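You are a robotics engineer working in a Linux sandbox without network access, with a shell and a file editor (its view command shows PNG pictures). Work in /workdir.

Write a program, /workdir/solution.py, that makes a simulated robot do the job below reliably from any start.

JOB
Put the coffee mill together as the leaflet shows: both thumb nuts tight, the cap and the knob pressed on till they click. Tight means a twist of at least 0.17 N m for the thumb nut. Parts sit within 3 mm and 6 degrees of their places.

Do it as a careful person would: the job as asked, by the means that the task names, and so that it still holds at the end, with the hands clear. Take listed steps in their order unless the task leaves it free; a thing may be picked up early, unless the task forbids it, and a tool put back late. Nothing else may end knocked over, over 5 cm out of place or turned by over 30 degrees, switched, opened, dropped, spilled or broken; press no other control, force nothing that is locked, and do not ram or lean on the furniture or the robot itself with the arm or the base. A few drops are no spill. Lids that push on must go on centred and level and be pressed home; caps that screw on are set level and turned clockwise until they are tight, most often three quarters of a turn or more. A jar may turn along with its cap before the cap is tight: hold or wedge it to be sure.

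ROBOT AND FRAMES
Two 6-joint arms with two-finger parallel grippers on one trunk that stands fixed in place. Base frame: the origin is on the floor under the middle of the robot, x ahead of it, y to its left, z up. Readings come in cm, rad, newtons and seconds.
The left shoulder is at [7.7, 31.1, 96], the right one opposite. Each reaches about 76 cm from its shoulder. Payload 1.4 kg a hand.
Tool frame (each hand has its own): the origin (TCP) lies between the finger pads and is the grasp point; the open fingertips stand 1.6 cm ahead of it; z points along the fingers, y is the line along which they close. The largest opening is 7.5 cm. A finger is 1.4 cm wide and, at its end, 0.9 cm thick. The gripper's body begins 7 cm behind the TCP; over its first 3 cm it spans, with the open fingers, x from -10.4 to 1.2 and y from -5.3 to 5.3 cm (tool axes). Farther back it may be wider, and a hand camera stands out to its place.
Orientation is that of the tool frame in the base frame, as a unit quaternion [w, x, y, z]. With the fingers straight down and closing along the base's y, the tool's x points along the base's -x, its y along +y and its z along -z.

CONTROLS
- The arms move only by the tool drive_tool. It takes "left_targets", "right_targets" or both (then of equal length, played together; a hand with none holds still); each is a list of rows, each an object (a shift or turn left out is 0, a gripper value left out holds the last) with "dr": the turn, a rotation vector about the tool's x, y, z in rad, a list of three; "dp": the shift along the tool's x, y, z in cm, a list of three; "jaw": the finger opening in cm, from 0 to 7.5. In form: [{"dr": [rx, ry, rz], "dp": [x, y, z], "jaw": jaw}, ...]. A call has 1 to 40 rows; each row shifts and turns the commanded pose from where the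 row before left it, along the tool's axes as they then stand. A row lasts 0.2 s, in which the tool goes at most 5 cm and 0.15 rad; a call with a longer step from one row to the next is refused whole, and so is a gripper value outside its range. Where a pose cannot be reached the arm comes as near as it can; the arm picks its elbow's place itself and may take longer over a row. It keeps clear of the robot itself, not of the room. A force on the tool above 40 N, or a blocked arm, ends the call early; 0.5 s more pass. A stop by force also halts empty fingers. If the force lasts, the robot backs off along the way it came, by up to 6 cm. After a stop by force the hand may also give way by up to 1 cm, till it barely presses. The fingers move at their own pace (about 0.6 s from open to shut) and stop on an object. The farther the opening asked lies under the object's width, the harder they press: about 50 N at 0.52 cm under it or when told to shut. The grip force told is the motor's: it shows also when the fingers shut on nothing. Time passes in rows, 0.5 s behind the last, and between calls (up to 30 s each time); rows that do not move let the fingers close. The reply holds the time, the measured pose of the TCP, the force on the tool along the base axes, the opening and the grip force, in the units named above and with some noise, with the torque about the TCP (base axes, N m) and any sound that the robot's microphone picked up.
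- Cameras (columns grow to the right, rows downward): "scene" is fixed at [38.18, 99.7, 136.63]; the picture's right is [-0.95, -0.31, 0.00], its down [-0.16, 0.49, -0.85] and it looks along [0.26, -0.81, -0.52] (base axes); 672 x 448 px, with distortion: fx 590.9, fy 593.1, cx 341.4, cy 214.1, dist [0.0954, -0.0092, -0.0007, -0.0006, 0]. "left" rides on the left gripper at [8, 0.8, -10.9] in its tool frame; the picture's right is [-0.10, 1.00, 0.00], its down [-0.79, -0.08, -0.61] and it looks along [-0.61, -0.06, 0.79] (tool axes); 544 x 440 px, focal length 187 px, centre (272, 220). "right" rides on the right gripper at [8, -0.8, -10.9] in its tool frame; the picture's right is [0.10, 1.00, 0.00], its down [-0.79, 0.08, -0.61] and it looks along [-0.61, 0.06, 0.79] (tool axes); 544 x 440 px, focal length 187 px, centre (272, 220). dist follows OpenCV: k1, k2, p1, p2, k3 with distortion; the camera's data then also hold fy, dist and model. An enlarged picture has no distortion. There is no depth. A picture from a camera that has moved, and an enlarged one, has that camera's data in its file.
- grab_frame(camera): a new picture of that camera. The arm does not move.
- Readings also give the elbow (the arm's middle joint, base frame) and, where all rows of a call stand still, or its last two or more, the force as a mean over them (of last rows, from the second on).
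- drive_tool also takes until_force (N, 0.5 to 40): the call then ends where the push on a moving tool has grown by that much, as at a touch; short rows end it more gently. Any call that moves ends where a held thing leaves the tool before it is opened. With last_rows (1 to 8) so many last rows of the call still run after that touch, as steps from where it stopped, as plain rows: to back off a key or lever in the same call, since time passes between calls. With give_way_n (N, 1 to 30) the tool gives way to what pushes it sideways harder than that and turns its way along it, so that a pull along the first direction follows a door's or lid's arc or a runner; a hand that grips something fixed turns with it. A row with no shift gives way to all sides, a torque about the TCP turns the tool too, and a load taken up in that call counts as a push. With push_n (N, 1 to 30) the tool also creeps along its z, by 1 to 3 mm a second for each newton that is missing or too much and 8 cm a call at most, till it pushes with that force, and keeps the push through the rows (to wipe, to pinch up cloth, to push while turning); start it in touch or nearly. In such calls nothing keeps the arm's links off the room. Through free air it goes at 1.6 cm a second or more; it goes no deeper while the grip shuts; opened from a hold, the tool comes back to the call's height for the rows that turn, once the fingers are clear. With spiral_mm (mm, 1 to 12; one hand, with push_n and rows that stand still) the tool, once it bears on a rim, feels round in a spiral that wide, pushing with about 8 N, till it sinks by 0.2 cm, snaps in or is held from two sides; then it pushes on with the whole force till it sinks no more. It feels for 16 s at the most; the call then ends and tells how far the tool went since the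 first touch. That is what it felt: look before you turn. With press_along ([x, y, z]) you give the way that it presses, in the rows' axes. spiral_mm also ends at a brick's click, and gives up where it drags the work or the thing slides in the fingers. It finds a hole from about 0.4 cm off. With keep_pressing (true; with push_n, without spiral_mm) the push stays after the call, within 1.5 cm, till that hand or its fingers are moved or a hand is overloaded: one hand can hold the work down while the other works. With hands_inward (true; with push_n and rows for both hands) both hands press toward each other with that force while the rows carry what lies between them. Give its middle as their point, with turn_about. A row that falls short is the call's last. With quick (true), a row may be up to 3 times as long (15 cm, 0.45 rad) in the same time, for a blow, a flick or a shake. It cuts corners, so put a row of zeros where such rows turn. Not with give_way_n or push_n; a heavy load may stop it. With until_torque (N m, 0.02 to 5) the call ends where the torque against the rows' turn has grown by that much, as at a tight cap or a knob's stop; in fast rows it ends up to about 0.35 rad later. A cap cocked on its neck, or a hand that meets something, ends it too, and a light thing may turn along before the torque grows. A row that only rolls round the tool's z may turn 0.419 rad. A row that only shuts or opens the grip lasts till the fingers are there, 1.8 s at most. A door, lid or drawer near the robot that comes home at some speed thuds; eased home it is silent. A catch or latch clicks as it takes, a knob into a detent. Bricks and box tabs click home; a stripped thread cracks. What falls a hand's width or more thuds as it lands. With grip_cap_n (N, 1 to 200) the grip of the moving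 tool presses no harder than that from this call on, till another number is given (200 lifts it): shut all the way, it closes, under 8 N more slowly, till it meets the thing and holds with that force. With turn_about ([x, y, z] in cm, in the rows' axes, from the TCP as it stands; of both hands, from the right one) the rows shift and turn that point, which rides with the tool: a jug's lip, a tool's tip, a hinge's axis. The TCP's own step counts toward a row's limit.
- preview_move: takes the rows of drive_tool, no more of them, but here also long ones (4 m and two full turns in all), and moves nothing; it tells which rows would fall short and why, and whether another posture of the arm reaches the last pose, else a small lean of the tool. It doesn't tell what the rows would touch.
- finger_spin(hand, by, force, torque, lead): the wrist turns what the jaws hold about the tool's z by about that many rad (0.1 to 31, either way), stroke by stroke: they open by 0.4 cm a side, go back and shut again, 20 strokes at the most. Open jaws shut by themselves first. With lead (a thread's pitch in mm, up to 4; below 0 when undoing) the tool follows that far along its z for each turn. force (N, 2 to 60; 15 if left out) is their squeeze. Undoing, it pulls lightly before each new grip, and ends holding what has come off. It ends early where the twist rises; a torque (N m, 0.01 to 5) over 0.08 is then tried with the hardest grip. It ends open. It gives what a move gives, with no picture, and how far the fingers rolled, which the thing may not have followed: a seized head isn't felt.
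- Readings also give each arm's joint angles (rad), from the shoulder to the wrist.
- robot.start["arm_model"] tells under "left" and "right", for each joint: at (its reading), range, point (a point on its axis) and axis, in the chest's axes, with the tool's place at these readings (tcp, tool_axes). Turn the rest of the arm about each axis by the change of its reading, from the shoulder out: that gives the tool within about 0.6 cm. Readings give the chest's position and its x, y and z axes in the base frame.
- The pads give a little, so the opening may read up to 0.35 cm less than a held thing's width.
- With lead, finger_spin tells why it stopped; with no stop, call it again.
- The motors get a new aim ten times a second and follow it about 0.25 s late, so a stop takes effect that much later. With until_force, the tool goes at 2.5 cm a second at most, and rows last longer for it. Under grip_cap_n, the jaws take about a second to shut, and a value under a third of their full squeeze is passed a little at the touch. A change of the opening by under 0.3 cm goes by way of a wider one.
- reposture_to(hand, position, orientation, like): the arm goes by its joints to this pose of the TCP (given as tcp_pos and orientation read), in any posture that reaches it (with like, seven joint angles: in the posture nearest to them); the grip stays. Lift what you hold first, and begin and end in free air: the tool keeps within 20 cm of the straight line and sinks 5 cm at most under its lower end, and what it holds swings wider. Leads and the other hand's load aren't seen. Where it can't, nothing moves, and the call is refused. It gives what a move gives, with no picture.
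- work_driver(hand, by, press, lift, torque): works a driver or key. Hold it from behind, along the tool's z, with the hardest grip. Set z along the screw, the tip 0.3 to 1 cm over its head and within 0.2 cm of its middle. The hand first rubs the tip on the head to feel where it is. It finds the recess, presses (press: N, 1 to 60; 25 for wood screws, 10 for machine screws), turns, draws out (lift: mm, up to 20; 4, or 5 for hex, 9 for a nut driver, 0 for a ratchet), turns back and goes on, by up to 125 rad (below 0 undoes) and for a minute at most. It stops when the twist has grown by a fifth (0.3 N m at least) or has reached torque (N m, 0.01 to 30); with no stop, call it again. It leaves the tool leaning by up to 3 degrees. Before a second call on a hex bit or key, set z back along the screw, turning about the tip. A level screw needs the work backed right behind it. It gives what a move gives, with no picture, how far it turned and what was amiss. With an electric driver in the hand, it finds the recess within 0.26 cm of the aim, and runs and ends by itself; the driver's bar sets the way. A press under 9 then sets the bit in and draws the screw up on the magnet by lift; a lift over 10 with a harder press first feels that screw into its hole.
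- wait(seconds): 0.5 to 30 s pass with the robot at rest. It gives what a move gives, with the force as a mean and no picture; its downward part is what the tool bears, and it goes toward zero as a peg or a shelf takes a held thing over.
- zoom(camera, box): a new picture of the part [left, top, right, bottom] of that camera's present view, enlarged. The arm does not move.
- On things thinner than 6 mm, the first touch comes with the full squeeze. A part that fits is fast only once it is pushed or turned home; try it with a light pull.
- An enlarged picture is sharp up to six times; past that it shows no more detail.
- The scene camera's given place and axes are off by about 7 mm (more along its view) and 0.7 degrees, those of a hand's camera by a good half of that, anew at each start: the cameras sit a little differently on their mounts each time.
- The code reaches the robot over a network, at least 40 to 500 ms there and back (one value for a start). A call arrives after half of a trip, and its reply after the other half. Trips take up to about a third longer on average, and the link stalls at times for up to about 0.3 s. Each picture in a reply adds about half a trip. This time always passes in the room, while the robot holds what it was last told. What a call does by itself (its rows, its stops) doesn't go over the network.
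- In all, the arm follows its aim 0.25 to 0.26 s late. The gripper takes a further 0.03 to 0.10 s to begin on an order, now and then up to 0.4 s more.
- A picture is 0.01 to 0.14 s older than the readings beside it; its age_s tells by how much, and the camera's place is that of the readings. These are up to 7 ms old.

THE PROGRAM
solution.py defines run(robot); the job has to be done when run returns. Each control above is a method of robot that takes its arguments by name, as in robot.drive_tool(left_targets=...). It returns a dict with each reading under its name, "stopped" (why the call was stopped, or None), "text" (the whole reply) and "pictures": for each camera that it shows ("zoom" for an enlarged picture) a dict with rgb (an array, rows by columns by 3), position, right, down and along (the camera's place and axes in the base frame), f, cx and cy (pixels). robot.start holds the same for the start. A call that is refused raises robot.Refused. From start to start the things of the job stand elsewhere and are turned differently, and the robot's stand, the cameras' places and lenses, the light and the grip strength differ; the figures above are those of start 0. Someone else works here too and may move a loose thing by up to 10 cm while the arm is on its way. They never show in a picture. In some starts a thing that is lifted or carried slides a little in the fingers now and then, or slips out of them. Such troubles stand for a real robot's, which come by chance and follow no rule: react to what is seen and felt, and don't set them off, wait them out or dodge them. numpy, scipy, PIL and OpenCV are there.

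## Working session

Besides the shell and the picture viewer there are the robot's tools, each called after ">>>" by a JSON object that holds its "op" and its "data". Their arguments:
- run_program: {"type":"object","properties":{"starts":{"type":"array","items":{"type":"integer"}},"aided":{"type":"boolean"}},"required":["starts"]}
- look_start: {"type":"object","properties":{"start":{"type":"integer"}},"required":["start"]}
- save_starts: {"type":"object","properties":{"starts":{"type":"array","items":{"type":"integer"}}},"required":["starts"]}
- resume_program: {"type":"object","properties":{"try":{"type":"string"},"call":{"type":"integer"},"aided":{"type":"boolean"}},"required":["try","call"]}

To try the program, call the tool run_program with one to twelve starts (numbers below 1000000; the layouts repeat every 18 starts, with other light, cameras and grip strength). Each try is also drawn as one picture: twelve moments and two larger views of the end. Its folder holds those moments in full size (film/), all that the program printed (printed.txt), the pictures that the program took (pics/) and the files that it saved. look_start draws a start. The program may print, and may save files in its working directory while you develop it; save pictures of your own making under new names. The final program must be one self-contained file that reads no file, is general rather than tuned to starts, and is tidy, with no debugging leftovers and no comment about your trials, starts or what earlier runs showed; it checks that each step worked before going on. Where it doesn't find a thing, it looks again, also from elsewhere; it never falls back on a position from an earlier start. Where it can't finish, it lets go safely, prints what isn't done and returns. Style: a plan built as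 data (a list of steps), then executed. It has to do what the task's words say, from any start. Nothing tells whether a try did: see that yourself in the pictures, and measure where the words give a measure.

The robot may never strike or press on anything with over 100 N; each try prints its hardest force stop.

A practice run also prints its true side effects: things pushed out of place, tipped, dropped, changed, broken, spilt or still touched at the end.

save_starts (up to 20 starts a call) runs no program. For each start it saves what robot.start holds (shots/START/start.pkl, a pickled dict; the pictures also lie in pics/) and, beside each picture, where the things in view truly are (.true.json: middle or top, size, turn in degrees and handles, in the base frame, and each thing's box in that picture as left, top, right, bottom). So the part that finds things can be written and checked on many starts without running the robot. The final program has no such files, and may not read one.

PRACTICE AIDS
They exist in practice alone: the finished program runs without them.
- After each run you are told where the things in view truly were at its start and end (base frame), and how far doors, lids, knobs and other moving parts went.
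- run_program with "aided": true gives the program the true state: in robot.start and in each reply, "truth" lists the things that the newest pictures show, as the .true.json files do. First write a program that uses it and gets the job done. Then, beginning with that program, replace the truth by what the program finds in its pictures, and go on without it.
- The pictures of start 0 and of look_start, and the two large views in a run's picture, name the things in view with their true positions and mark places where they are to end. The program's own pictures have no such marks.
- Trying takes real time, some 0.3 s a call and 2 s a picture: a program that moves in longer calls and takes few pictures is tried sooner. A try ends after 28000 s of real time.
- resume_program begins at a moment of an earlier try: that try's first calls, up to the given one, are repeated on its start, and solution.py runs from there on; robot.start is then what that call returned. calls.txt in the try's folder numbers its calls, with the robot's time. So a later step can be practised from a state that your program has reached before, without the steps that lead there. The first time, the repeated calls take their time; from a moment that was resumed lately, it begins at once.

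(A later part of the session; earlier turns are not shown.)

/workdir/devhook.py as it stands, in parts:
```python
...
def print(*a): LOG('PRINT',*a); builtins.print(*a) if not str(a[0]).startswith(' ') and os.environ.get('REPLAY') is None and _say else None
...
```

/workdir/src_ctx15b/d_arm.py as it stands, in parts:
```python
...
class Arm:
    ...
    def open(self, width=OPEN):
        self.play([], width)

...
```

```bash
cd /workdir; cat src/f_bench.py; sed -n 1,140p src/c_parts.py
```

```text
# ---------------------------------------------------------------- what is known about the work bench

GOOD_MATCH, FAIR_MATCH = 0.68, 0.55
COLOUR_TOLERANCE = 0.25


class Part(Body):
    def __init__(self, kind, T):
        super().__init__(kind.name, kind.shape, T)
        self.kind, self.width = kind, kind.width
        self.seat = None    # the seat that it is in, or on its way into
        self.toppled = lean_of(T) > 30 * DEG
        self.seen_from = T[:3, 3] + UP
        self.clicked = False

    @property
    def askew(self):
        """Whether it leans otherwise than it can on a level floor."""
        return min(abs(lean_of(self.world) / DEG - lean) for lean in (0, *self.kind.leans)) > 5


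class Bench:
    """The mill, the trays and the parts, as the hand cameras have seen them."""

    def __init__(self, robot):
        self.left, self.right = self.arms = Arm(robot, "left"), Arm(robot, "right")
        self.left.other, self.right.other = self.right, self.left
        self.mill, self.trays, self.parts, self.stands = None, [], [], []

    @property
    def solids(self):
        return [self.mill] * bool(self.mill) + self.parts + self.stands

    @property
    def screens(self):
        """Everything that may hide something from a camera."""
        return self.solids + [body for arm in self.arms for body in (arm.fingers, arm.palm)]

    def on_floor(self, spots):
        """The spots moved up or down on to the mill, tray or table beneath them."""
        spots = np.array(spots, float).reshape(-1, 3)
        spots[:, 2] = TABLE
        for tray in self.trays:
            spots[(np.abs(apply(inv(tray.world), spots)) < TRAY.high)[:, :2].all(1), 2] += TRAY_FLOOR
        spots[(np.abs(apply(inv(self.mill.T), spots))[:, :2] < (7.5, 5.5)).all(1), 2] += MILL_TOP
        return spots

    def beside_mill(self, arm):
        return self.mill.place + (0, math.copysign(27, arm.base[1]), 0)

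    def place_camera(self, arm):
        """Finds from the sight of its own fingers where a camera sits on its hand."""
        picture, nominal = arm.picture(apply(arm.T, (0, 0, -1.0)), 4.6), arm.mount
        shifts = np.vstack([level_grid(UP * z, 1.2, 0.15) for z in np.arange(-1.6, 1.7, 0.2)])
        scores = Outline(picture, arm.fingers, [arm.palm], 120).scores(shifts @ arm.T[:3, :3].T, 0.1)
        arm.camera.T = shifted(nominal, -shifts[np.argmax(scores)])
        fit = Fit([(picture, arm.fingers)], {arm.camera: (nominal, spread([0.4, 0.4, 0.6], 0.3))}, [arm.palm])
        if fit.match(arm.fingers) < FAIR_MATCH:
            arm.camera.T = nominal
            raise Trouble(f"the {arm.side} camera does not make out its fingers")

    def find_mill(self, arm):
        """Searches the whole view for the mill. The first sight of it fixes the frame for both arms."""
        picture, prior, screens = arm.picture(), arm.prior(), [arm.fingers, arm.palm]
        spots = level_grid((arm.base[0] + 48, 0, TABLE), 36, 0.6)
        spots = spots[picture.inside(picture.project(spots), 30) & (np.abs(spots[:, 0] - arm.base[0] - 48) < 22)]
        probe = Body("mill", MILL)

        def attempt():
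            priors = {arm.tool: prior, probe: (probe.T, spread([5, 5, 0.01], [0.01, 0.01, 10]))}
            for width in (1.6, 0.5):
                fit = Fit([(picture, probe)], priors, screens, width)
            return fit.match(probe), fit

        if best_of(probe, search(picture, MILL, spots, yaws(-90, 110, 8), 0.7, screens, 8), attempt, [arm.tool])[0] < 0.62:
            arm.tool.T = prior[0]
            raise Trouble("the mill is not to be seen")
        self.mill = self.mill or Body("mill", MILL, pose(probe.place, yaw_of(probe.T)))
        arm.tool.T = self.mill.T @ inv(probe.T) @ arm.T
        arm.learn(Fit([(picture, self.mill)], {arm.tool: prior}, screens))
        self.focus_on_mill(arm)

    def focus_on_mill(self, arm):
        arm.learn(Fit([(arm.picture(self.mill.place + 6 * UP, 10), self.mill)], {arm.tool: arm.prior()}, self.screens))

    def orient(self, arm):
        """Takes a picture and learns from the mill and the trays in it where the hand truly is, and if the mill has shifted."""
        picture, prior, mill = arm.picture(), arm.prior(), self.mill.T
        marks, doubt = [self.mill] + self.trays, np.linalg.inv(prior[1])
        width = float(np.clip(2 * math.sqrt(doubt[:3, :3].trace() + 400 * doubt[3:, 3:].trace()), 0.5, 2.0))
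        rng, results = np.random.default_rng(0), []

        def attempt(tool, place, band, freedom=1.0):
            arm.tool.T, self.mill.T = tool, place
            priors = {arm.tool: prior, self.mill: (place, spread([0.03 * freedom] * 2 + [1e-4], [1e-4, 1e-4, 0.3 * freedom]))}
            for band in [band] + [0.4] * (band > 0.9 or bool(results)):
                fit = Fit([(picture, mark) for mark in marks], priors, self.screens, band)
            worst = min([fit.match(mark) for mark in marks if sum(map(len, fit.support.get(mark, []))) > 100], default=1)
            results.append((fit.match(*marks) - max(0.0, FAIR_MATCH - worst) - 0.1 * (freedom > 1), fit, arm.T, self.mill.T))
            return results[-1][0]

        guesses = [prior[0] @ from_twist(1.5 * bool(k) * rng.multivariate_normal(np.zeros(6), doubt)) for k in range(12)]
        if not any(attempt(tool, mill, width + 0.1 * k) > GOOD_MATCH for k, tool in enumerate(guesses)) and self.trays:
            arm.tool.T = prior[0]
            if max(result[0] for result in results) < 0.6:
                turns = yaws(yaw_of(mill) / DEG, 64, 8)
                for place in search(picture, MILL, level_grid(mill[:3, 3], 12, 0.6), turns, 0.7, [arm.fingers, arm.palm], 4):
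                    attempt(prior[0], place, 1.6, 40)
        score, fit, arm.tool.T, self.mill.T = max(results, key=lambda result: result[0])
        if score < 0.5:
            arm.tool.T, self.mill.T = prior[0], mill
            raise Trouble(f"the {arm.side} camera does not make out the mill and the trays")
        arm.learn(fit)
        return picture

    def find_tray(self, arm):
        """Searches the arm's side of the mill for a tray."""
        picture = self.orient(arm)
        spots = level_grid(self.beside_mill(arm), 12, 0.5)
        spots = spots[picture.inside(picture.project(spots), 80)]
        tray = Body("tray", TRAY)

        def attempt():
            for width in (1.2, 0.4):
                fit = Fit([(picture, tray), (picture, self.mill)],
                          {arm.tool: arm.prior(), tray: (tray.T, spread([2, 2, 0.01], [0.01, 0.01, 5]))}, self.screens, width)
            arm.tool.T = arm.prior()[0]
            return fit.match(tray), fit

        if best_of(tray, search(picture, TRAY, spots, yaws(-90, 70, 2.5), 0.5, self.screens, 5), attempt)[0] < 0.62:
            raise Trouble(f"no tray is to be seen on the {arm.side}")
        tray.T = pose((*tray.place[:2], TABLE), yaw_of(tray.T))
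        self.trays.append(tray)
        return tray

    def fit_resting(self, part, picture, width):
        """Fits a part that rests on something; tells how well its edges and its colour agree."""
        lean = (7, 7) if part.askew else (2, 2) if part.toppled else (0.1, 2 if part.name == "crank" else 0.1)
        doubt = spread([0.6, 0.6, 0.25 if part.askew else width / 6], [*lean, 10 if part.toppled or part.kind.period else 0.01])
        axes = np.kron(np.eye(2), part.T[:3, :3] if part.toppled else np.eye(3))
        fit = Fit([(picture, part)], {part: (part.T, axes.T @ doubt @ axes)}, self.screens, width)
        return fit.match(part) - 2 * max(0.0, colour_gap(picture, part, self.screens) - COLOUR_TOLERANCE), fit

    def likeliest(self, kind, picture, spots, turns, slack):
        """Parts of a kind at the few likeliest of all spots and turns, with their scores; the best first."""
        others = [body for body in self.solids if body.name != kind.name + " stand"]
        for body in others:
            spots = spots[body.shape.distance(apply(inv(body.world), spots + 0.6 * UP)) > 0.5]
        parts = [Part(kind, T) for T in search(picture, kind.shape, spots, turns, slack, self.screens, 10)]
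        parts = [part for part in parts if share_in_sight(picture.camera.place, part, self.screens) > 0.55][:6]
        scores = {part: self.fit_resting(part, picture, 2 * slack)[0] for part in parts}
        parts = [part for part in parts if scores[part] > 0.5
                 and all(body.shape.distance(apply(inv(body.world) @ part.T, [kind.shape.middle])) > 0.1 for body in others)]
        return {part: scores[part] for part in sorted(parts, key=scores.get, reverse=True)[:3]}

    def candidates(self, kind, lean, picture, middle, radius):
        """The few likeliest poses round a place for a part whose axis leans by so many degrees, as parts."""
        shape = kind.shape
        period = 360 if lean % 180 else kind.plain_period
        slack = 0.3 if period and shape.reach > 4 else 0.17
        turns = [leaning(yaw, lean * DEG) for yaw in np.arange(0, max(period, 1) * DEG, 1.6 * slack / shape.reach)]
        spots = self.on_floor(level_grid(middle, radius, 1.3 * slack))
        if kind.name == "crank":
            spots = np.vstack([spots, spots + UP])
        uv = picture.project(spots + apply(shape.resting(0 * UP, turns[0]), shape.middle))
        keep = picture.inside(uv, 5)
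        keep &= kind.colour_gap(hues(picture.smooth[tuple(np.clip(uv, 0, picture.size - 1).astype(int).T[::-1])])) < 2.7 * COLOUR_TOLERANCE
        keep &= picture.near_edge(uv, 0.6 * min(shape.high - shape.low) * picture.f / norm(middle - picture.camera.place))
        return self.likeliest(kind, picture, spots[keep], turns, slack)

    def strays(self, kind, picture, middle, radius):
        """The spots round a place where edges of the kind's colour run in all directions, and belong to nothing that is known."""
        known, brush = np.zeros(picture.size[::-1], np.uint8), np.ones((9, 9))
        for body in self.screens:
            for face in picture.project(apply(body.world, body.shape.points))[body.shape.faces].astype(np.int32):
                cv2.fillConvexPoly(known, face, 1)
        coloured = (kind.colour_gap(hues(picture.smooth)) < 1.6 * COLOUR_TOLERANCE).astype(np.uint8)
        layers = (picture.edge_maps(1) > 150) & (cv2.dilate(coloured, brush) > cv2.dilate(known, brush))
        size = min(kind.shape.reach, 3.5) * picture.f / norm(middle - picture.camera.place)
        density = np.sort([cv2.blur(layer.astype(np.float32), (int(2 * size),) * 2) for layer in layers], axis=0)[:4].sum(0)
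        spots = self.on_floor(level_grid(middle, radius, 0.5))
        spots = spots[np.min([np.linalg.norm((spots - arm.base)[:, :2], axis=1) for arm in self.arms], axis=0) < 62]
        uv = picture.project(spots + 0.6 * min(kind.shape.reach, 3.5) * UP)
        scores, found = picture.read(density * (known == 0), uv[None])[0] * picture.inside(uv, size / 2), []
        while len(found) < 2 and scores.max() > 0.12:
            found.append(spots[np.argmax(scores)])
            scores[np.linalg.norm(uv - uv[np.argmax(scores)], axis=1) < 2 * size] = 0
        return found

    def any_way_round(self, arm, kind, spot):
        """The likeliest poses near a spot, with their scores, for a part that may have come to lean on something."""
        reach, slack = kind.shape.reach, 0.06 * kind.shape.reach + 0.06
        turns = stances((180 if kind.leans else 25) * DEG, kind.plain_period * DEG, 3 * slack / reach)
        spots = self.on_floor(level_grid(spot, 1 + 0.6 * reach, 1.6 * slack))
        return self.likeliest(kind, arm.picture(spot + UP, 1.5 * reach + 1), spots, turns, slack)

    def find_part(self, arm, kind, picture, middle, radius, upright):
        """Searches round a place for a part not yet known, and checks it in enlarged pictures."""
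        scores = {}
        for lean in (0,) if upright else (0, *kind.leans):
            for part in self.candidates(kind, lean, picture, middle, radius):
                if (score := self.examine(arm, part, 0.3, range(0, 360, 30) if lean % 180 else (0,))) > FAIR_MATCH:
                    scores[part] = score - 0.08 * part.toppled
                    break
        if not upright and max(scores.values(), default=0) < GOOD_MATCH - 0.04:
            for spot in [part.place for part in scores][:1] or self.strays(kind, picture, middle, radius):
                for part in list(self.any_way_round(arm, kind, spot))[:1]:
                    if (score := self.examine(arm, part, 0.3)) > GOOD_MATCH - 0.04:
                        scores[part] = score - 0.12
        part = max(scores, key=scores.get, default=None)
        if part:
            part.seen_from = arm.camera.place
            self.add(part)
        return part

    def add(self, part):
        """Notes a part and, at the first sight of it, the stand that it has on its tray."""
        self.parts.append(part)
        if part.name in STANDS and not any(stand.name == part.name + " stand" for stand in self.stands):
            self.stands.append(Body(part.name + " stand", STANDS[part.name], part.T))

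    def examine(self, arm, part, width, angles=(0,)):
        """Fits a resting part to an enlarged picture of it, trying it turned by each of the angles (degrees)."""
        first, middle = part.T, apply(part.T, part.shape.middle)
        picture = arm.picture(middle, part.shape.reach + 0.6)
        if part.kind.period > part.kind.plain_period and not part.toppled:
            angles = 0, 30, -30
        starts = [turned(first, angle * DEG * UP, middle) for angle in angles]
        score, _ = best_of(part, starts, lambda: self.fit_resting(part, picture, width))
        part.T = min(part.kind.twins(part.T), key=lambda twin: norm(gap_between(first, twin)[3:]))
        return score


# ---------------------------------------------------------------- what the things look like

OPEN = 7.5
WIDE, SNUG = 2.4, 1.2   # by how much the fingers open round a part: where it stands free, and where room is short
TABLE = 74.0
TRAY_FLOOR = 0.5
MILL_TOP = 9.45
POCKET_FLOOR = 7.9
STUD_X, STUD_TOP = 6.0, 11.22
SPINDLE_COLLAR, SPINDLE_SHOULDER, SPINDLE_LENGTH = 1.7, 12.85, 13.8
CRANK_PIN_X, CRANK_BAR, CRANK_PIN_TOP = 7.15, 0.95, 2.75


def pin(radius, low, high):
    return lathe((radius, low), (radius, high - 0.11), (radius - 0.11, high), n=16)


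def front_line(half_x, low, high, y):
    return np.array([[half_x, y, low], [-half_x, y, low], [-half_x, y, high], [half_x, y, high]])


def round_shape(profile, hole=None, crease=40):
    return Shape([lathe(*profile, n=32)], [circle(hole, profile[-1][1], 32)] if hole else [], crease * DEG)


def mill_shape():
    levels = ((7.5, 5.5, 1.0), (7.5, 5.5, MILL_TOP), (2.26, 2.26, MILL_TOP), (2.26, 2.26, POCKET_FLOOR))
    studs = [placed(pin(0.25, MILL_TOP, STUD_TOP), (x, 0, 0)) for x in (STUD_X, -STUD_X)]
    return Shape([block(8.5, 6.5, 0, 1.0, 1.2, 0.13), loft([rectangle(*level) for level in levels])] + studs,
                 [front_line(3.01, 1.3, 5.1, -5.5), front_line(3.53, 6.49, 8.53, -5.52), circle(0.46, POCKET_FLOOR, 20)])


def drawer_shape():
    levels = ((2.87, 4.3, 0.02, 0.3), (2.87, 4.3, 3.55, 0.3), (2.51, 3.94, 3.55, 0.05), (2.51, 3.94, 0.4, 0.05))
    knob = lathe((0.7, -2.67), (0.9, -2.47), (0.9, -1.75), (0.49, -1.46), (0.49, -0.76), n=20)
    return Shape([placed(loft([rectangle(*level) for level in levels]), (0, 4.3, 0)),
                  placed(block(3.49, 0.38, 0, 4.3, 0.15, 0.14), (0, -0.38, 0)),
                  placed(knob, (0, 0, 2.16), rot([-math.pi / 2, 0, 0]))])


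def spindle_shape():
    shaft = loft([rectangle(0.4, 0.4, 2.12), rectangle(0.4, 0.4, SPINDLE_SHOULDER - 0.11), rectangle(0.3, 0.3, SPINDLE_SHOULDER)])
    return Shape([shaft, pin(0.3, SPINDLE_SHOULDER, SPINDLE_LENGTH), lathe((0.8, SPINDLE_COLLAR), (0.8, 2.12), n=24),
                  lathe((0.3, 0), (0.41, 0.11), (0.41, SPINDLE_COLLAR), n=16)])


def cone_shape():
    profile = ((1.365, 0), (1.365, 0.1), (0.89, 2.47), (0.89, 3.47), (0.78, 3.58))
    return Shape([lathe(*profile, n=32)], [rectangle(0.425, 0.425, 3.58)], 50 * DEG)


def ring_shape():
    return Shape([block(2.2, 2.2, 0, 1.52, 0.16, 0.15),
                  lathe((2.15, 1.52), (2.15, 2.82), (2.0, 2.97), (1.59, 2.97), (1.59, 0.01), n=32)])


def hopper_shape():
    cup = lathe((2.62, 0), (2.62, 1.65), (2.95, 3.3), (2.95, 5.49), (2.68, 5.49), (2.35, 0.5), n=32)
    return Shape([block(7.3, 1.1, 0, 0.34), cup], [circle(0.36, 0.34, 16) + [x, 0, 0] for x in (STUD_X, -STUD_X)])


def crank_shape():
    hub = lathe((1.0, 0), (1.08, 0.08), (1.08, 1.22), (1.0, 1.3), n=24)
    return Shape([hub, placed(block(3.63, 0.635, 0.35, CRANK_BAR, 0.3), (4.33, 0, 0)),
                  placed(pin(0.345, CRANK_BAR, CRANK_PIN_TOP), (CRANK_PIN_X, 0, 0))], [rectangle(0.42, 0.42, 1.3)], 60 * DEG)


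# Sections of a finger: z, near x, far x, inner y, outer y at the near and the far side. As it looks, and the room that it needs.
FINGER_LOOK = ((-6.6, 0.57, -7.9, 0.58, 2.68, 1.5), (-5.4, 0.57, -7.04, 0.58, 2.53, 1.5),
               (-1.06, 0.545, -3.01, 0.07, 0.74, 0.74), (1.6, 0.52, -0.65, 0.0, 0.285, 0.285))
FINGER_BULK = ((-5.7, 0.7, -10.0, 0.0, 2.6, 2.0), (1.0, 0.7, -2.0, 0.0, 1.1, 1.1), (1.6, 0.7, -0.7, 0.0, 0.9, 0.9))


def hand_shape(jaw, sections=FINGER_LOOK):
    """Both fingers in the tool frame, at an opening."""
    finger = np.array([[[near, inner, z], [near, outer, z], [far, far_outer, z], [far, inner, z]]
                       for z, near, far, inner, outer, far_outer in sections]) + [0, jaw / 2, 0]
    return Shape([loft(finger), loft((finger * [1, -1, 1])[:, ::-1])], crease=130 * DEG)


MILL = mill_shape()
TRAY = Shape([block(12.97, 16.02, 0, 0.93, 1.36, 0.11)])
TRAY_WALLS = Shape([block(13, 16, 0, TRAY_FLOOR)] + [placed(block(0.4, 16, 0, 0.93), (x, 0, 0)) for x in (12.6, -12.6)]
                   + [placed(block(13, 0.4, 0, 0.93), (0, y, 0)) for y in (15.6, -15.6)])
STANDS = {"spindle": Shape([lathe((0.9, 0), (0.9, SPINDLE_COLLAR), n=24)]),
          "coil spring": Shape([lathe((0.5, 0), (0.5, 0.9), n=16)]),
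          "crank": Shape([placed(block(0.5, 1.6, -1.0, high), (x, 0, 0)) for x, high in ((0, 0), (6.5, 0.35))])}
PALM = Shape([placed(block(4.9, 7.0, -10.0, -5.7), (-3.6, 0, 0)), placed(block(3.2, 3.2, -26.0, -10.0), (-4.4, 0, 0))])
HAND_BULK = Shape([placed(block(5.8, 5.4, -10.0, -6.3), (-4.6, 0, 0)), placed(block(3.6, 3.6, -27.0, -10.0), (-4.4, 0, 0)),
                   placed(block(4.2, 2.2, -14.0, -9.7), (5.4, 0, 0))])
ROBOT_BODY = Shape([block(17.0, 60, 0, 86)] + [placed(lathe((8, 86), (8, 99), n=16), (6, y, 0)) for y in (30, -30)])
FINGER_CORNER = np.array([0.4, 0.0, 1.6])       # the lowest point of a finger that leans forward
FINGER_NOSE = np.array([-0.65, 0.0, 1.6])       # and its foremost one
FINGER_PAD = np.array([0.05, 0.0, 1.3])         # where it holds a part that has toppled


@dataclass(eq=False)
class Kind:
    """A sort of part. Its frame has the origin at its foot, on the axis along which it is fitted."""

    name: str
    shape: Shape
    period: int         # degrees of turn after which it looks the same; 0 if round
    colour: tuple       # log of red over green and of blue over green, in white light
    grip: tuple         # where the fingers' lowest corners go
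    width: float        # between the pads
    weight: float       # N
    headings: tuple = (0,)      # degrees, from which the hand may take it
    tilts: tuple = (20, 25, 30, 35, 40, 45, 50)
    leans: tuple = ()   # degrees, by which its axis may lean when it has toppled
    brim: tuple = ()    # height and width of the brim by which a flat part is turned over
    swings: bool = True     # whether it is heavy enough to swing between the pads
    count: int = 1

    def skin(self):
        return self.shape.skin(0.45)

    @property
    def plain_period(self):
        """The period as far as it shows from afar."""
        return self.period * (self.name not in ("spindle", "cone burr"))

    def holds(self, toppled):
        """The tool poses, in the part's frame, that grip it: from the side and above or, if it has toppled, from all round."""
        if not toppled:
            return [finger_pose(FINGER_CORNER, self.grip - rot(UP * heading * DEG) @ [0.15, 0, 0], heading * DEG, tilt * DEG)
                    for heading in self.headings for tilt in self.tilts]
        by_the_ends = [pose(self.shape.middle, rot(UP * angle * DEG) @ rot([flip * DEG, 0, 0])) @ pose(-FINGER_PAD)
                       for angle in (0, 5, 10) for flip in (90, -90)]
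        point = self.brim[0] * UP if self.brim else self.grip + 0.5 * UP
        return [finger_pose(FINGER_PAD, point, heading * DEG, tilt * DEG)
                for heading in self.headings for tilt in range(-180, 180, 5)] + by_the_ends * (not self.period)

    def width_in(self, hold, toppled):
        if abs(hold[2, 1]) > 0.5:
            return self.shape.high[2]
        return self.brim[1] if toppled and self.brim else self.width
```

```bash
cd /workdir; grep -n -v "zoom\|grab_frame" runs/041_start157/calls.txt | awk '$2>325 && $2<830' | awk '{printf "%s %s %s; ", $1,$2,$4}' | cut -c1-6000; echo; ls runs/041_start157/pics | sed -n 420,470p | tr '\n' ' '
```

```text
229:229 325.9 drive_tool; 230:230 327.1 drive_tool; 235:235 338.3 drive_tool; 238:238 340.7 drive_tool; 239:239 342.2 drive_tool; 240:240 343.2 drive_tool; 241:241 344.3 drive_tool; 242:242 346.0 drive_tool; 243:243 347.4 drive_tool; 245:245 352.8 drive_tool; 246:246 353.8 drive_tool; 247:247 355.2 drive_tool; 248:248 356.6 drive_tool; 249:249 357.5 reposture_to; 250:250 358.7 drive_tool; 251:251 360.2 drive_tool; 252:252 362.9 drive_tool; 260:260 384.6 drive_tool; 267:267 391.4 drive_tool; 273:273 406.5 reposture_to; 274:274 410.1 drive_tool; 277:277 412.5 drive_tool; 278:278 414.3 drive_tool; 279:279 415.2 drive_tool; 280:280 416.2 drive_tool; 281:281 417.1 drive_tool; 282:282 418.4 drive_tool; 283:283 419.9 drive_tool; 285:285 421.5 wait; 287:287 424.1 reposture_to; 288:288 428.5 drive_tool; 289:289 439.8 drive_tool; 292:292 441.8 reposture_to; 293:293 443.4 drive_tool; 294:294 444.3 drive_tool; 295:295 445.5 drive_tool; 296:296 446.4 drive_tool; 297:297 447.6 drive_tool; 298:298 448.9 drive_tool; 299:299 450.1 drive_tool; 300:300 451.4 drive_tool; 301:301 457.4 drive_tool; 309:309 467.5 drive_tool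; 318:318 478.3 drive_tool; 324:324 488.4 drive_tool; 332:332 497.6 reposture_to; 333:333 500.4 drive_tool; 339:339 508.0 reposture_to; 340:340 510.8 drive_tool; 348:348 522.1 drive_tool; 354:354 532.6 drive_tool; 360:360 547.7 drive_tool; 367:367 552.1 reposture_to; 368:368 558.1 drive_tool; 375:375 571.0 drive_tool; 384:384 584.7 drive_tool; 391:391 594.1 reposture_to; 392:392 596.9 drive_tool; 400:400 607.7 reposture_to; 401:401 609.8 drive_tool; 409:409 620.6 drive_tool; 418:418 632.8 drive_tool; 425:425 643.1 drive_tool; 431:431 657.5 drive_tool; 438:438 665.5 drive_tool; 445:445 677.9 drive_tool; 452:452 688.1 reposture_to; 453:453 690.0 drive_tool; 461:461 700.1 reposture_to; 462:462 702.0 drive_tool; 471:471 715.0 drive_tool; 478:478 726.0 drive_tool; 486:486 738.0 drive_tool; 492:492 748.5 drive_tool; 500:500 761.0 drive_tool; 508:508 774.9 drive_tool; 515:515 786.1 reposture_to; 516:516 789.1 drive_tool; 521:521 797.9 reposture_to; 522:522 801.3 drive_tool; 526:526 810.0 drive_tool; 533:533 823.2 drive_tool; 

433_zoom.png 437_right.json 437_right.png 438_zoom.json 438_zoom.png 439_zoom.json 439_zoom.png 440_zoom.json 440_zoom.png 441_zoom.json 441_zoom.png 442_zoom.json 442_zoom.png 443_zoom.json 443_zoom.png 446_left.json 446_left.png 447_zoom.json 447_zoom.png 448_zoom.json 448_zoom.png 449_zoom.json 449_zoom.png 450_zoom.json 450_zoom.png 451_zoom.json 451_zoom.png 452_zoom.json 452_zoom.png 454_right.json 454_right.png 455_zoom.json 455_zoom.png 456_zoom.json 456_zoom.png 457_zoom.json 457_zoom.png 459_zoom.json 459_zoom.png 460_zoom.json 460_zoom.png 461_zoom.json 461_zoom.png 462_zoom.json 462_zoom.png 464_left.json 464_left.png 465_zoom.json 465_zoom.png 466_zoom.json 466_zoom.png 
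```

```bash
cd /workdir/runs/041_start157/pics; python - <<'E'
import glob,os
from PIL import Image, ImageDraw
fs=sorted(glob.glob('*.png'))
fs=[f for f in fs if 240<=int(f[:3])<=325]
print(len(fs),fs)
W=230
M=Image.new('RGB',(W*8,190*((len(fs)+7)//8)))
for i,f in enumerate(fs):
    im=Image.open(f).convert('RGB'); im.thumbnail((W,186)); ImageDraw.Draw(im).text((2,2),f,fill=(255,255,0))
    M.paste(im,((i%8)*W,(i//8)*190))
M.save('/tmp/m157a.png')
E
cd /workdir; sed -n 140,220p src/c_parts.py; cat src/i_hands.py
```

```text
37 ['240_left.png', '242_zoom.png', '243_left.png', '244_zoom.png', '245_zoom.png', '248_left.png', '249_zoom.png', '250_zoom.png', '264_left.png', '265_zoom.png', '266_zoom.png', '267_left.png', '269_left.png', '271_zoom.png', '278_zoom.png', '288_left.png', '289_zoom.png', '290_zoom.png', '291_zoom.png', '292_zoom.png', '293_zoom.png', '294_zoom.png', '297_left.png', '298_zoom.png', '299_zoom.png', '300_zoom.png', '301_zoom.png', '302_zoom.png', '304_left.png', '305_zoom.png', '306_zoom.png', '307_zoom.png', '308_zoom.png', '312_left.png', '313_zoom.png', '321_zoom.png', '323_zoom.png']
        return self.brim[1] if toppled and self.brim else self.width

    def twins(self, T):
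        """The poses that look the same as T."""
        return [T @ pose(turn=angle * DEG) for angle in range(0, 360, self.period or 15)]

    def swung(self, T):
        """T and, for the crank, whose far end moves much with a small turn, the poses turned a little from it."""
        return [T @ pose(turn=angle * DEG) for angle in ((0, 4, -4, 9, -9) if self.name == "crank" else (0,))]

    def colour_gap(self, hue):
        """The distance of a hue from the kind's, which may look paler or deeper by the light."""
        colour = np.array(self.colour, float)
        depth = np.clip(hue @ colour / (colour @ colour + 1e-9), 0.65, 1.6)
        return np.linalg.norm(hue - np.multiply.outer(depth, colour), axis=-1)


KINDS = {kind.name: kind for kind in (
    Kind("grounds cup", drawer_shape(), 360, (0.35, -0.72), (0, 2.55, 2.65), 5.74, 0.7, (90,), (45,)),
    Kind("hopper", hopper_shape(), 180, (0.6, -0.6), (0, 0, 3.3), 5.9, 2.0, range(0, 180, 15), range(25, 61, 5)),
    Kind("crank", crank_shape(), 360, (0.06, -0.12), (0, 0, 0.35), 2.15, 0.7, (-22, -11, 0, 11, 22, 169, 180, 191)),
    Kind("spindle", spindle_shape(), 90, (0.05, -0.1), (0, 0, 6.5), 0.8, 0.65, leans=(92,)),
    Kind("ring burr", ring_shape(), 90, (0, -0.04), (0, 0, 2.0), 4.3, 1.9, range(0, 90, 15), leans=(90, 180)),
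    Kind("hopper cover", round_shape(((2.6, 0), (2.6, 0.58), (3.0, 0.58), (3.0, 0.88), (1.2, 1.0), (1.2, 2.08)), 0.6),
         0, (0.07, -0.12), (0, 0, 1.35), 2.4, 0.5, leans=(180,), brim=(0.7, 6.0)),
    Kind("cone burr", cone_shape(), 90, (0.1, -0.2), (0, 0, 2.45), 1.78, 0.55, range(0, 90, 15), leans=(98, 180)),
    Kind("setting ring", round_shape(((1.7, 0), (1.7, 1.05), (1.55, 1.2)), 0.6, 50), 0, (-0.53, -0.92), (0, 0, 0.4), 3.4, 0.2),
    Kind("crank knob", round_shape(((1.0, 0), (1.0, 0.8), (1.4, 1.6), (1.4, 2.8), (1.155, 3.3), (0.6, 3.55)), crease=70),
         0, (1.0, -0.15), (0, 0, 1.45), 2.8, 0.15, leans=(90,)),
    Kind("thumb nut", round_shape(((0.85, 0), (0.85, 0.56), (1.175, 0.56), (1.175, 1.59)), 0.32),
         0, (0.23, -0.8), (0, 0, 0.6), 2.35, 0.35, leans=(60, 90, 180), count=2),
    Kind("coil spring", round_shape(((0.72, 0), (0.82, 0.1), (0.82, 2.2), (0.74, 2.3)), 0.65, 60),
         0, (0.07, -0.1), (0, 0, 0.6), 1.65, 0.0, leans=(90,), swings=False),
    Kind("spindle cap", round_shape(((0.9, 0), (0.9, 1.19), (0.7, 1.56))),
         0, (0.17, -0.8), (0, 0, 0.42), 1.8, 0.2, leans=(90, 118, 180)),
)}


# ---------------------------------------------------------------- handling parts

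GRIP_FORCE = 40


def carrying(arm, T):
    """The tool pose that has the held part at T."""
    return T @ inv(arm.held.T)


class Handler(Scout):
    """Picks parts up, keeps track of them in the fingers and puts them down."""

    def reach_for(self, arm, part, hold, jaw):
        """Brings the open fingers round a part, looking at it once more on the way."""
        self.travel(arm, poised(part.T @ hold), OPEN if not part.seat else jaw)
        self.orient(arm)
        first, ray = part.T, unit(part.place - part.seen_from)
        for depth in (0, 0.9, -0.9, 1.8, -1.8):
            part.T = shifted(first, depth * ray)
            if self.examine(arm, part, 0.6) > (GOOD_MATCH - 0.05 if depth else 0.5):
                break
        else:
            part.T = first
            if not part.seat:
                self.parts.remove(part)
            raise Trouble(f"the {part.name} is not where it was")
        target = part.T @ hold
        arm.move(shifted(backed(target, 1.5), 0.5 * UP), jaw=jaw, step=2)
        arm.move(shifted(target, 0.1 * UP), step=0.7)
        arm.settle(target, 0.2, 0.13, 1.5, apply(arm.T, FINGER_CORNER))

    def grip(self, part, grasp):
        arm, part.T, part.width = grasp.arm, grasp.source, part.kind.width_in(grasp.hold, part.toppled)
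        self.reach_for(arm, part, grasp.hold, grasp.jaw)
        if not -0.42 < arm.shut(GRIP_FORCE) - part.width < 0.35:
            arm.open(grasp.jaw)
            self.withdraw(arm)
            raise Trouble(f"the fingers did not get hold of the {part.name}")
        part.attach(arm.tool)
        arm.held = part
        part.T = shifted(part.T, (0, -apply(part.T @ grasp.hold, FINGER_PAD)[1], 0))

    def pick(self, part, grasp):
        self.grip(part, grasp)
        grasp.arm.move(shifted(grasp.arm.T, LIFT), step=1.2)
        self.inspect(grasp.arm)

    @staticmethod
    def in_hand(part, slide):
        """What is known of a held part: the pads centre it and keep it parallel, but it may slide and swing between them."""
        about = part.T @ pose(part.kind.grip)
        to_tool = np.kron(np.eye(2), part.T[:3, :3])
        to_tool[:3, 3:] = np.cross(np.eye(3), about[:3, 3] - part.T[:3, 3]).T @ part.T[:3, :3]
        turns = [2, 10 * slide, 2] if part.kind.swings else [0.6, 0.2, 0.6]
        return part.T, to_tool.T @ spread([slide, 0.06, slide], turns) @ to_tool

    def inspect(self, arm):
        """Finds from an enlarged picture how the part sits in the fingers, unless other things hide it."""
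        part, first = arm.held, arm.held.T
        if share_in_sight(arm.camera.place, part, [body for body in self.solids if body is not part]) < 0.6:
            return
        picture = arm.picture(apply(part.world, part.shape.middle), part.shape.reach + 0.8)
        down = unit(-arm.T[2, :3] * (1, 0, 1))
        ahead, grip = np.cross((0, 1, 0), down), apply(first, part.kind.grip)

        def attempt():
            moved = part.T is not first
            fit = Fit([(picture, part)], {part: self.in_hand(part, 0.25)}, self.screens, 0.35)
            return fit.match(part) - 0.03 * moved, fit

        slides = [0 * down, 0.45 * down, 0.9 * down, -0.5 * down, 0.6 * ahead, -0.6 * ahead]
        swings = (0, 12 * DEG, -12 * DEG) if part.kind.swings else (0,)
        starts = [shifted(turned(first, (0, swing, 0), grip), slide) for slide in slides for swing in swings]
        starts += [T for swing in swings for T in part.kind.swung(turned(first, (0, swing / 2, 0), grip))[1:]]
        best_of(part, [first] + starts[1:], attempt)

    def release(self, arm):
        part, arm.held = arm.held, None
        with contextlib.suppress(Slipped):
            arm.relax()
        part.attach(None)
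        arm.follow([arm.T], part.width + SNUG, free=False)
        self.withdraw(arm)

    @staticmethod
    def withdraw(arm):
        """Draws the open fingers back, or out by another way if they are caught."""
        for way in (-arm.T[:3, 2], UP, arm.T[:3, 1], -arm.T[:3, 1], -arm.T[:3, 2]):
            first = arm.T
            if arm.joints_for(shifted(first, 1.5 * way), arm.q) is None:
                continue
            arm.move(shifted(first, 1.5 * way), step=0.8, free=False)
            if gap_between(first, arm.T)[:3] @ way > 0.5 or not arm.strained:
                break
            arm.relax()
        else:
            raise Caught(f"the {arm.side} hand is caught")
        arm.move(shifted(backed(arm.T, 2.5), UP))
        arm.open()

    def put_down(self, arm, T):
        """Sets the held part down and looks at it; one that had toppled may end up any way round, and is searched for anew."""
        part = arm.held
        self.travel(arm, carrying(arm, shifted(T, LIFT)))
        self.orient(arm)
        self.inspect(arm)
        arm.move(carrying(arm, shifted(T, 0.4 * UP)), step=1)
        arm.settle(carrying(arm, shifted(T, 0.4 * UP)), 0.5, 0.3, 1.5, part.place)
        if apply(T, part.kind.skin)[:, 2].min() < TABLE + TRAY_FLOOR + 0.5:
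            arm.follow([carrying(arm, shifted(T, 0.15 * UP)), carrying(arm, T)], free=False, push=-(1.5 + part.kind.weight) * UP)
        self.release(arm)
        if not part.toppled:
            part.T = pose(self.on_floor(part.place)[0], yaw_of(part.T))
            self.orient(arm)
        if part.toppled or self.examine(arm, part, 0.5) < 0.5:
            self.parts.remove(part)

    def has_room(self, part, T):
        return self.room(part.kind.skin, [shifted(T, 0.2 * UP)], self.obstacles(part)).min() > 0.15

    def set_aside(self, arm):
        """Puts the held part down wherever there is room for it and for the hand."""
        part, obstacles = arm.held, self.obstacles(arm.held)
        stance = part.world[:3, :3] if part.toppled else np.eye(3)
        for spot in self.free_spots(part, self.arms):
            poses = [T for turn in yaws(0, 360, 15) if self.has_room(part, T := part.shape.resting(spot, turn @ stance))]
            comforts = [self.comfort(arm, [carrying(arm, shifted(T, rise)) for rise in (0.3 * UP, LIFT)],
                                     part.width + SNUG, obstacles) for T in poses]
            if max(comforts, default=-math.inf) > -2:
                return self.put_down(arm, poses[np.argmax(comforts)])
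        raise Trouble(f"there is no room to put the {part.name} down")

    def relay(self, part, poses, goals=None):
        """Moves a part to the first of the poses that a hand can take it to, and another on to one of the goals; tells if it did."""
        sources = self.ways_to_lift(part, part.T)
        for T in poses:
            grasp = self.has_room(part, T) and self.best_grasp(sources, self.ways_to_lift(part, T, sources))
            if grasp and (goals is None or self.ways_to_lift(part, T, goals)):
                self.pick(part, grasp)
                self.put_down(grasp.arm, grasp.goal)
                return True
        return False

    def stand_up(self, part):
        """Turns a toppled part as far upright as a hand can, near the robot, and lets it tip on to its foot.

        A flat part has to be turned past its edge in one go, for which the hand needs a little more height.
        """
        places = [(spot, arm.azimuth(spot) + turn * DEG) for arm in self.arms for spot in self.free_spots(part, [arm])[:4]
                  for turn in (0, 180)]
        leans, rise = np.unique((lean_of(part.T) / DEG - np.arange(5, 71, 5)).clip(0)), 0.0
        if part.kind.brim and leans[0] > 80:
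            leans, rise = (70, 75, 80), 2.5
        poses = [part.shape.resting(spot + rise * UP, releaning(part.T, heading, lean * DEG))
                 for lean in leans for spot, heading in places]
        if not self.relay(part, poses + self.waystations(part)):
            self.parts.remove(part)
            raise Trouble(f"no hand can stand the {part.name} up")

    def waystations(self, part):
        """Poses on the trays for a part that one hand passes to the other, or takes anew from another side."""
        if part.toppled:
            return [part.shape.resting(spot, releaning(part.T, arm.azimuth(spot) + turn * DEG, lean_of(part.T)))
                    for arm in self.arms for spot in self.free_spots(part, [arm])[:8] for turn in (0, 30, -30, 60, -60)
                    if norm((spot - part.place)[:2]) > 3]
        spots = self.free_spots(part, self.arms)[:12] if part.name != "spindle" else []
        return [pose(spot, yaw_of(part.T) + turn * DEG) for spot in spots for turn in (0, 35, -35, 70, -70)[:5 if part.kind.period > 90 else 1]]

    def fetch(self, kind, goal, way_out):
        """Gets a part into a hand that can also take it to a goal, first standing it up or moving it nearer if need be."""
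        for _ in range(6):
            part = self.find(kind)
            if part.toppled and kind.name != "spindle":
                self.stand_up(part)
                continue
            sources = self.ways_to_lift(part, part.T)
            for picky in (True, False):
                goals = self.ways_to_hold(part, goal, way_out, SNUG, picky)
                if grasp := self.best_grasp(sources, goals):
                    self.pick(part, grasp)
                    return grasp.arm
                if goals and self.relay(part, self.waystations(part), goals):
                    break
            else:
                self.parts.remove(part)
                break
        raise Trouble(f"no hand can take the {kind.name} to its place")
```

View /tmp/m157a.png

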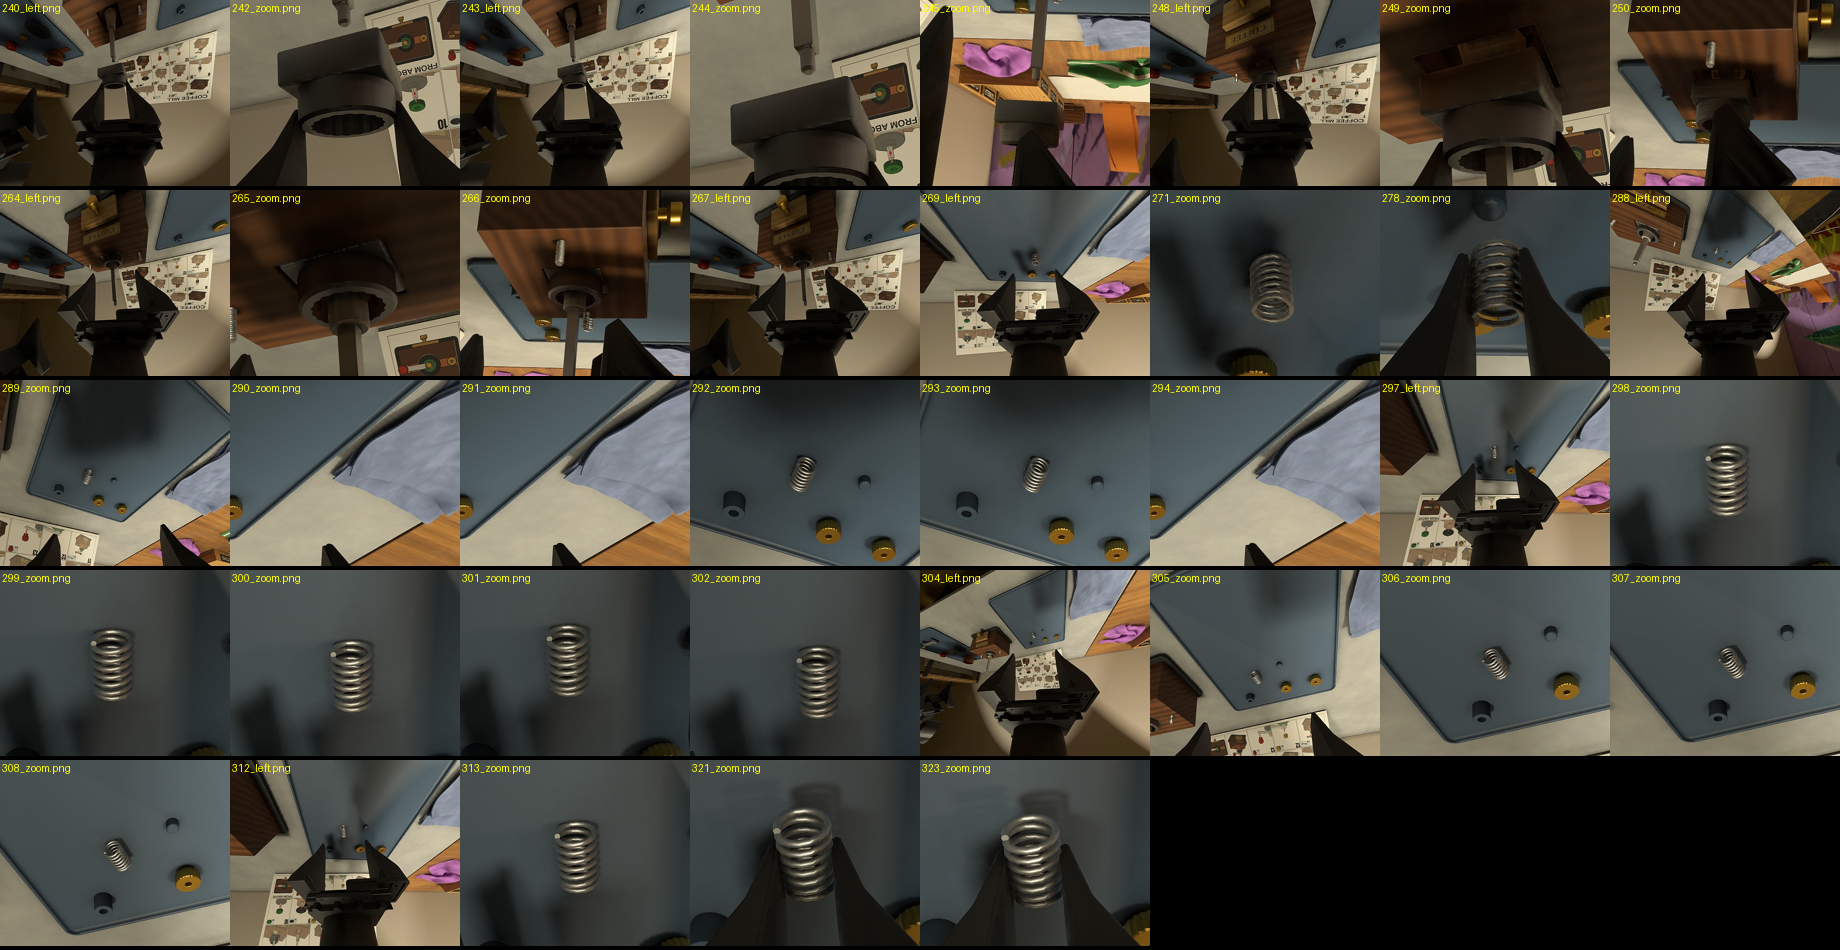

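```bash
cd /workdir/runs/041_start157/pics; python - <<'E'
import glob,os
from PIL import Image, ImageDraw
al=sorted(glob.glob('*.png'))
for name,(a,b) in {'b':(324,400),'c':(401,480)}.items():
    fs=[f for f in al if a<=int(f[:3])<=b]
    W=205
    M=Image.new('RGB',(W*9,168*((len(fs)+8)//9)))
    for i,f in enumerate(fs):
        im=Image.open(f).convert('RGB'); im.thumbnail((W,166)); ImageDraw.Draw(im).text((2,2),f,fill=(255,255,0))
        M.paste(im,((i%9)*W,(i//9)*168))
    M.save(f'/tmp/m157{name}.png')
E
```

```text
(no output)
```

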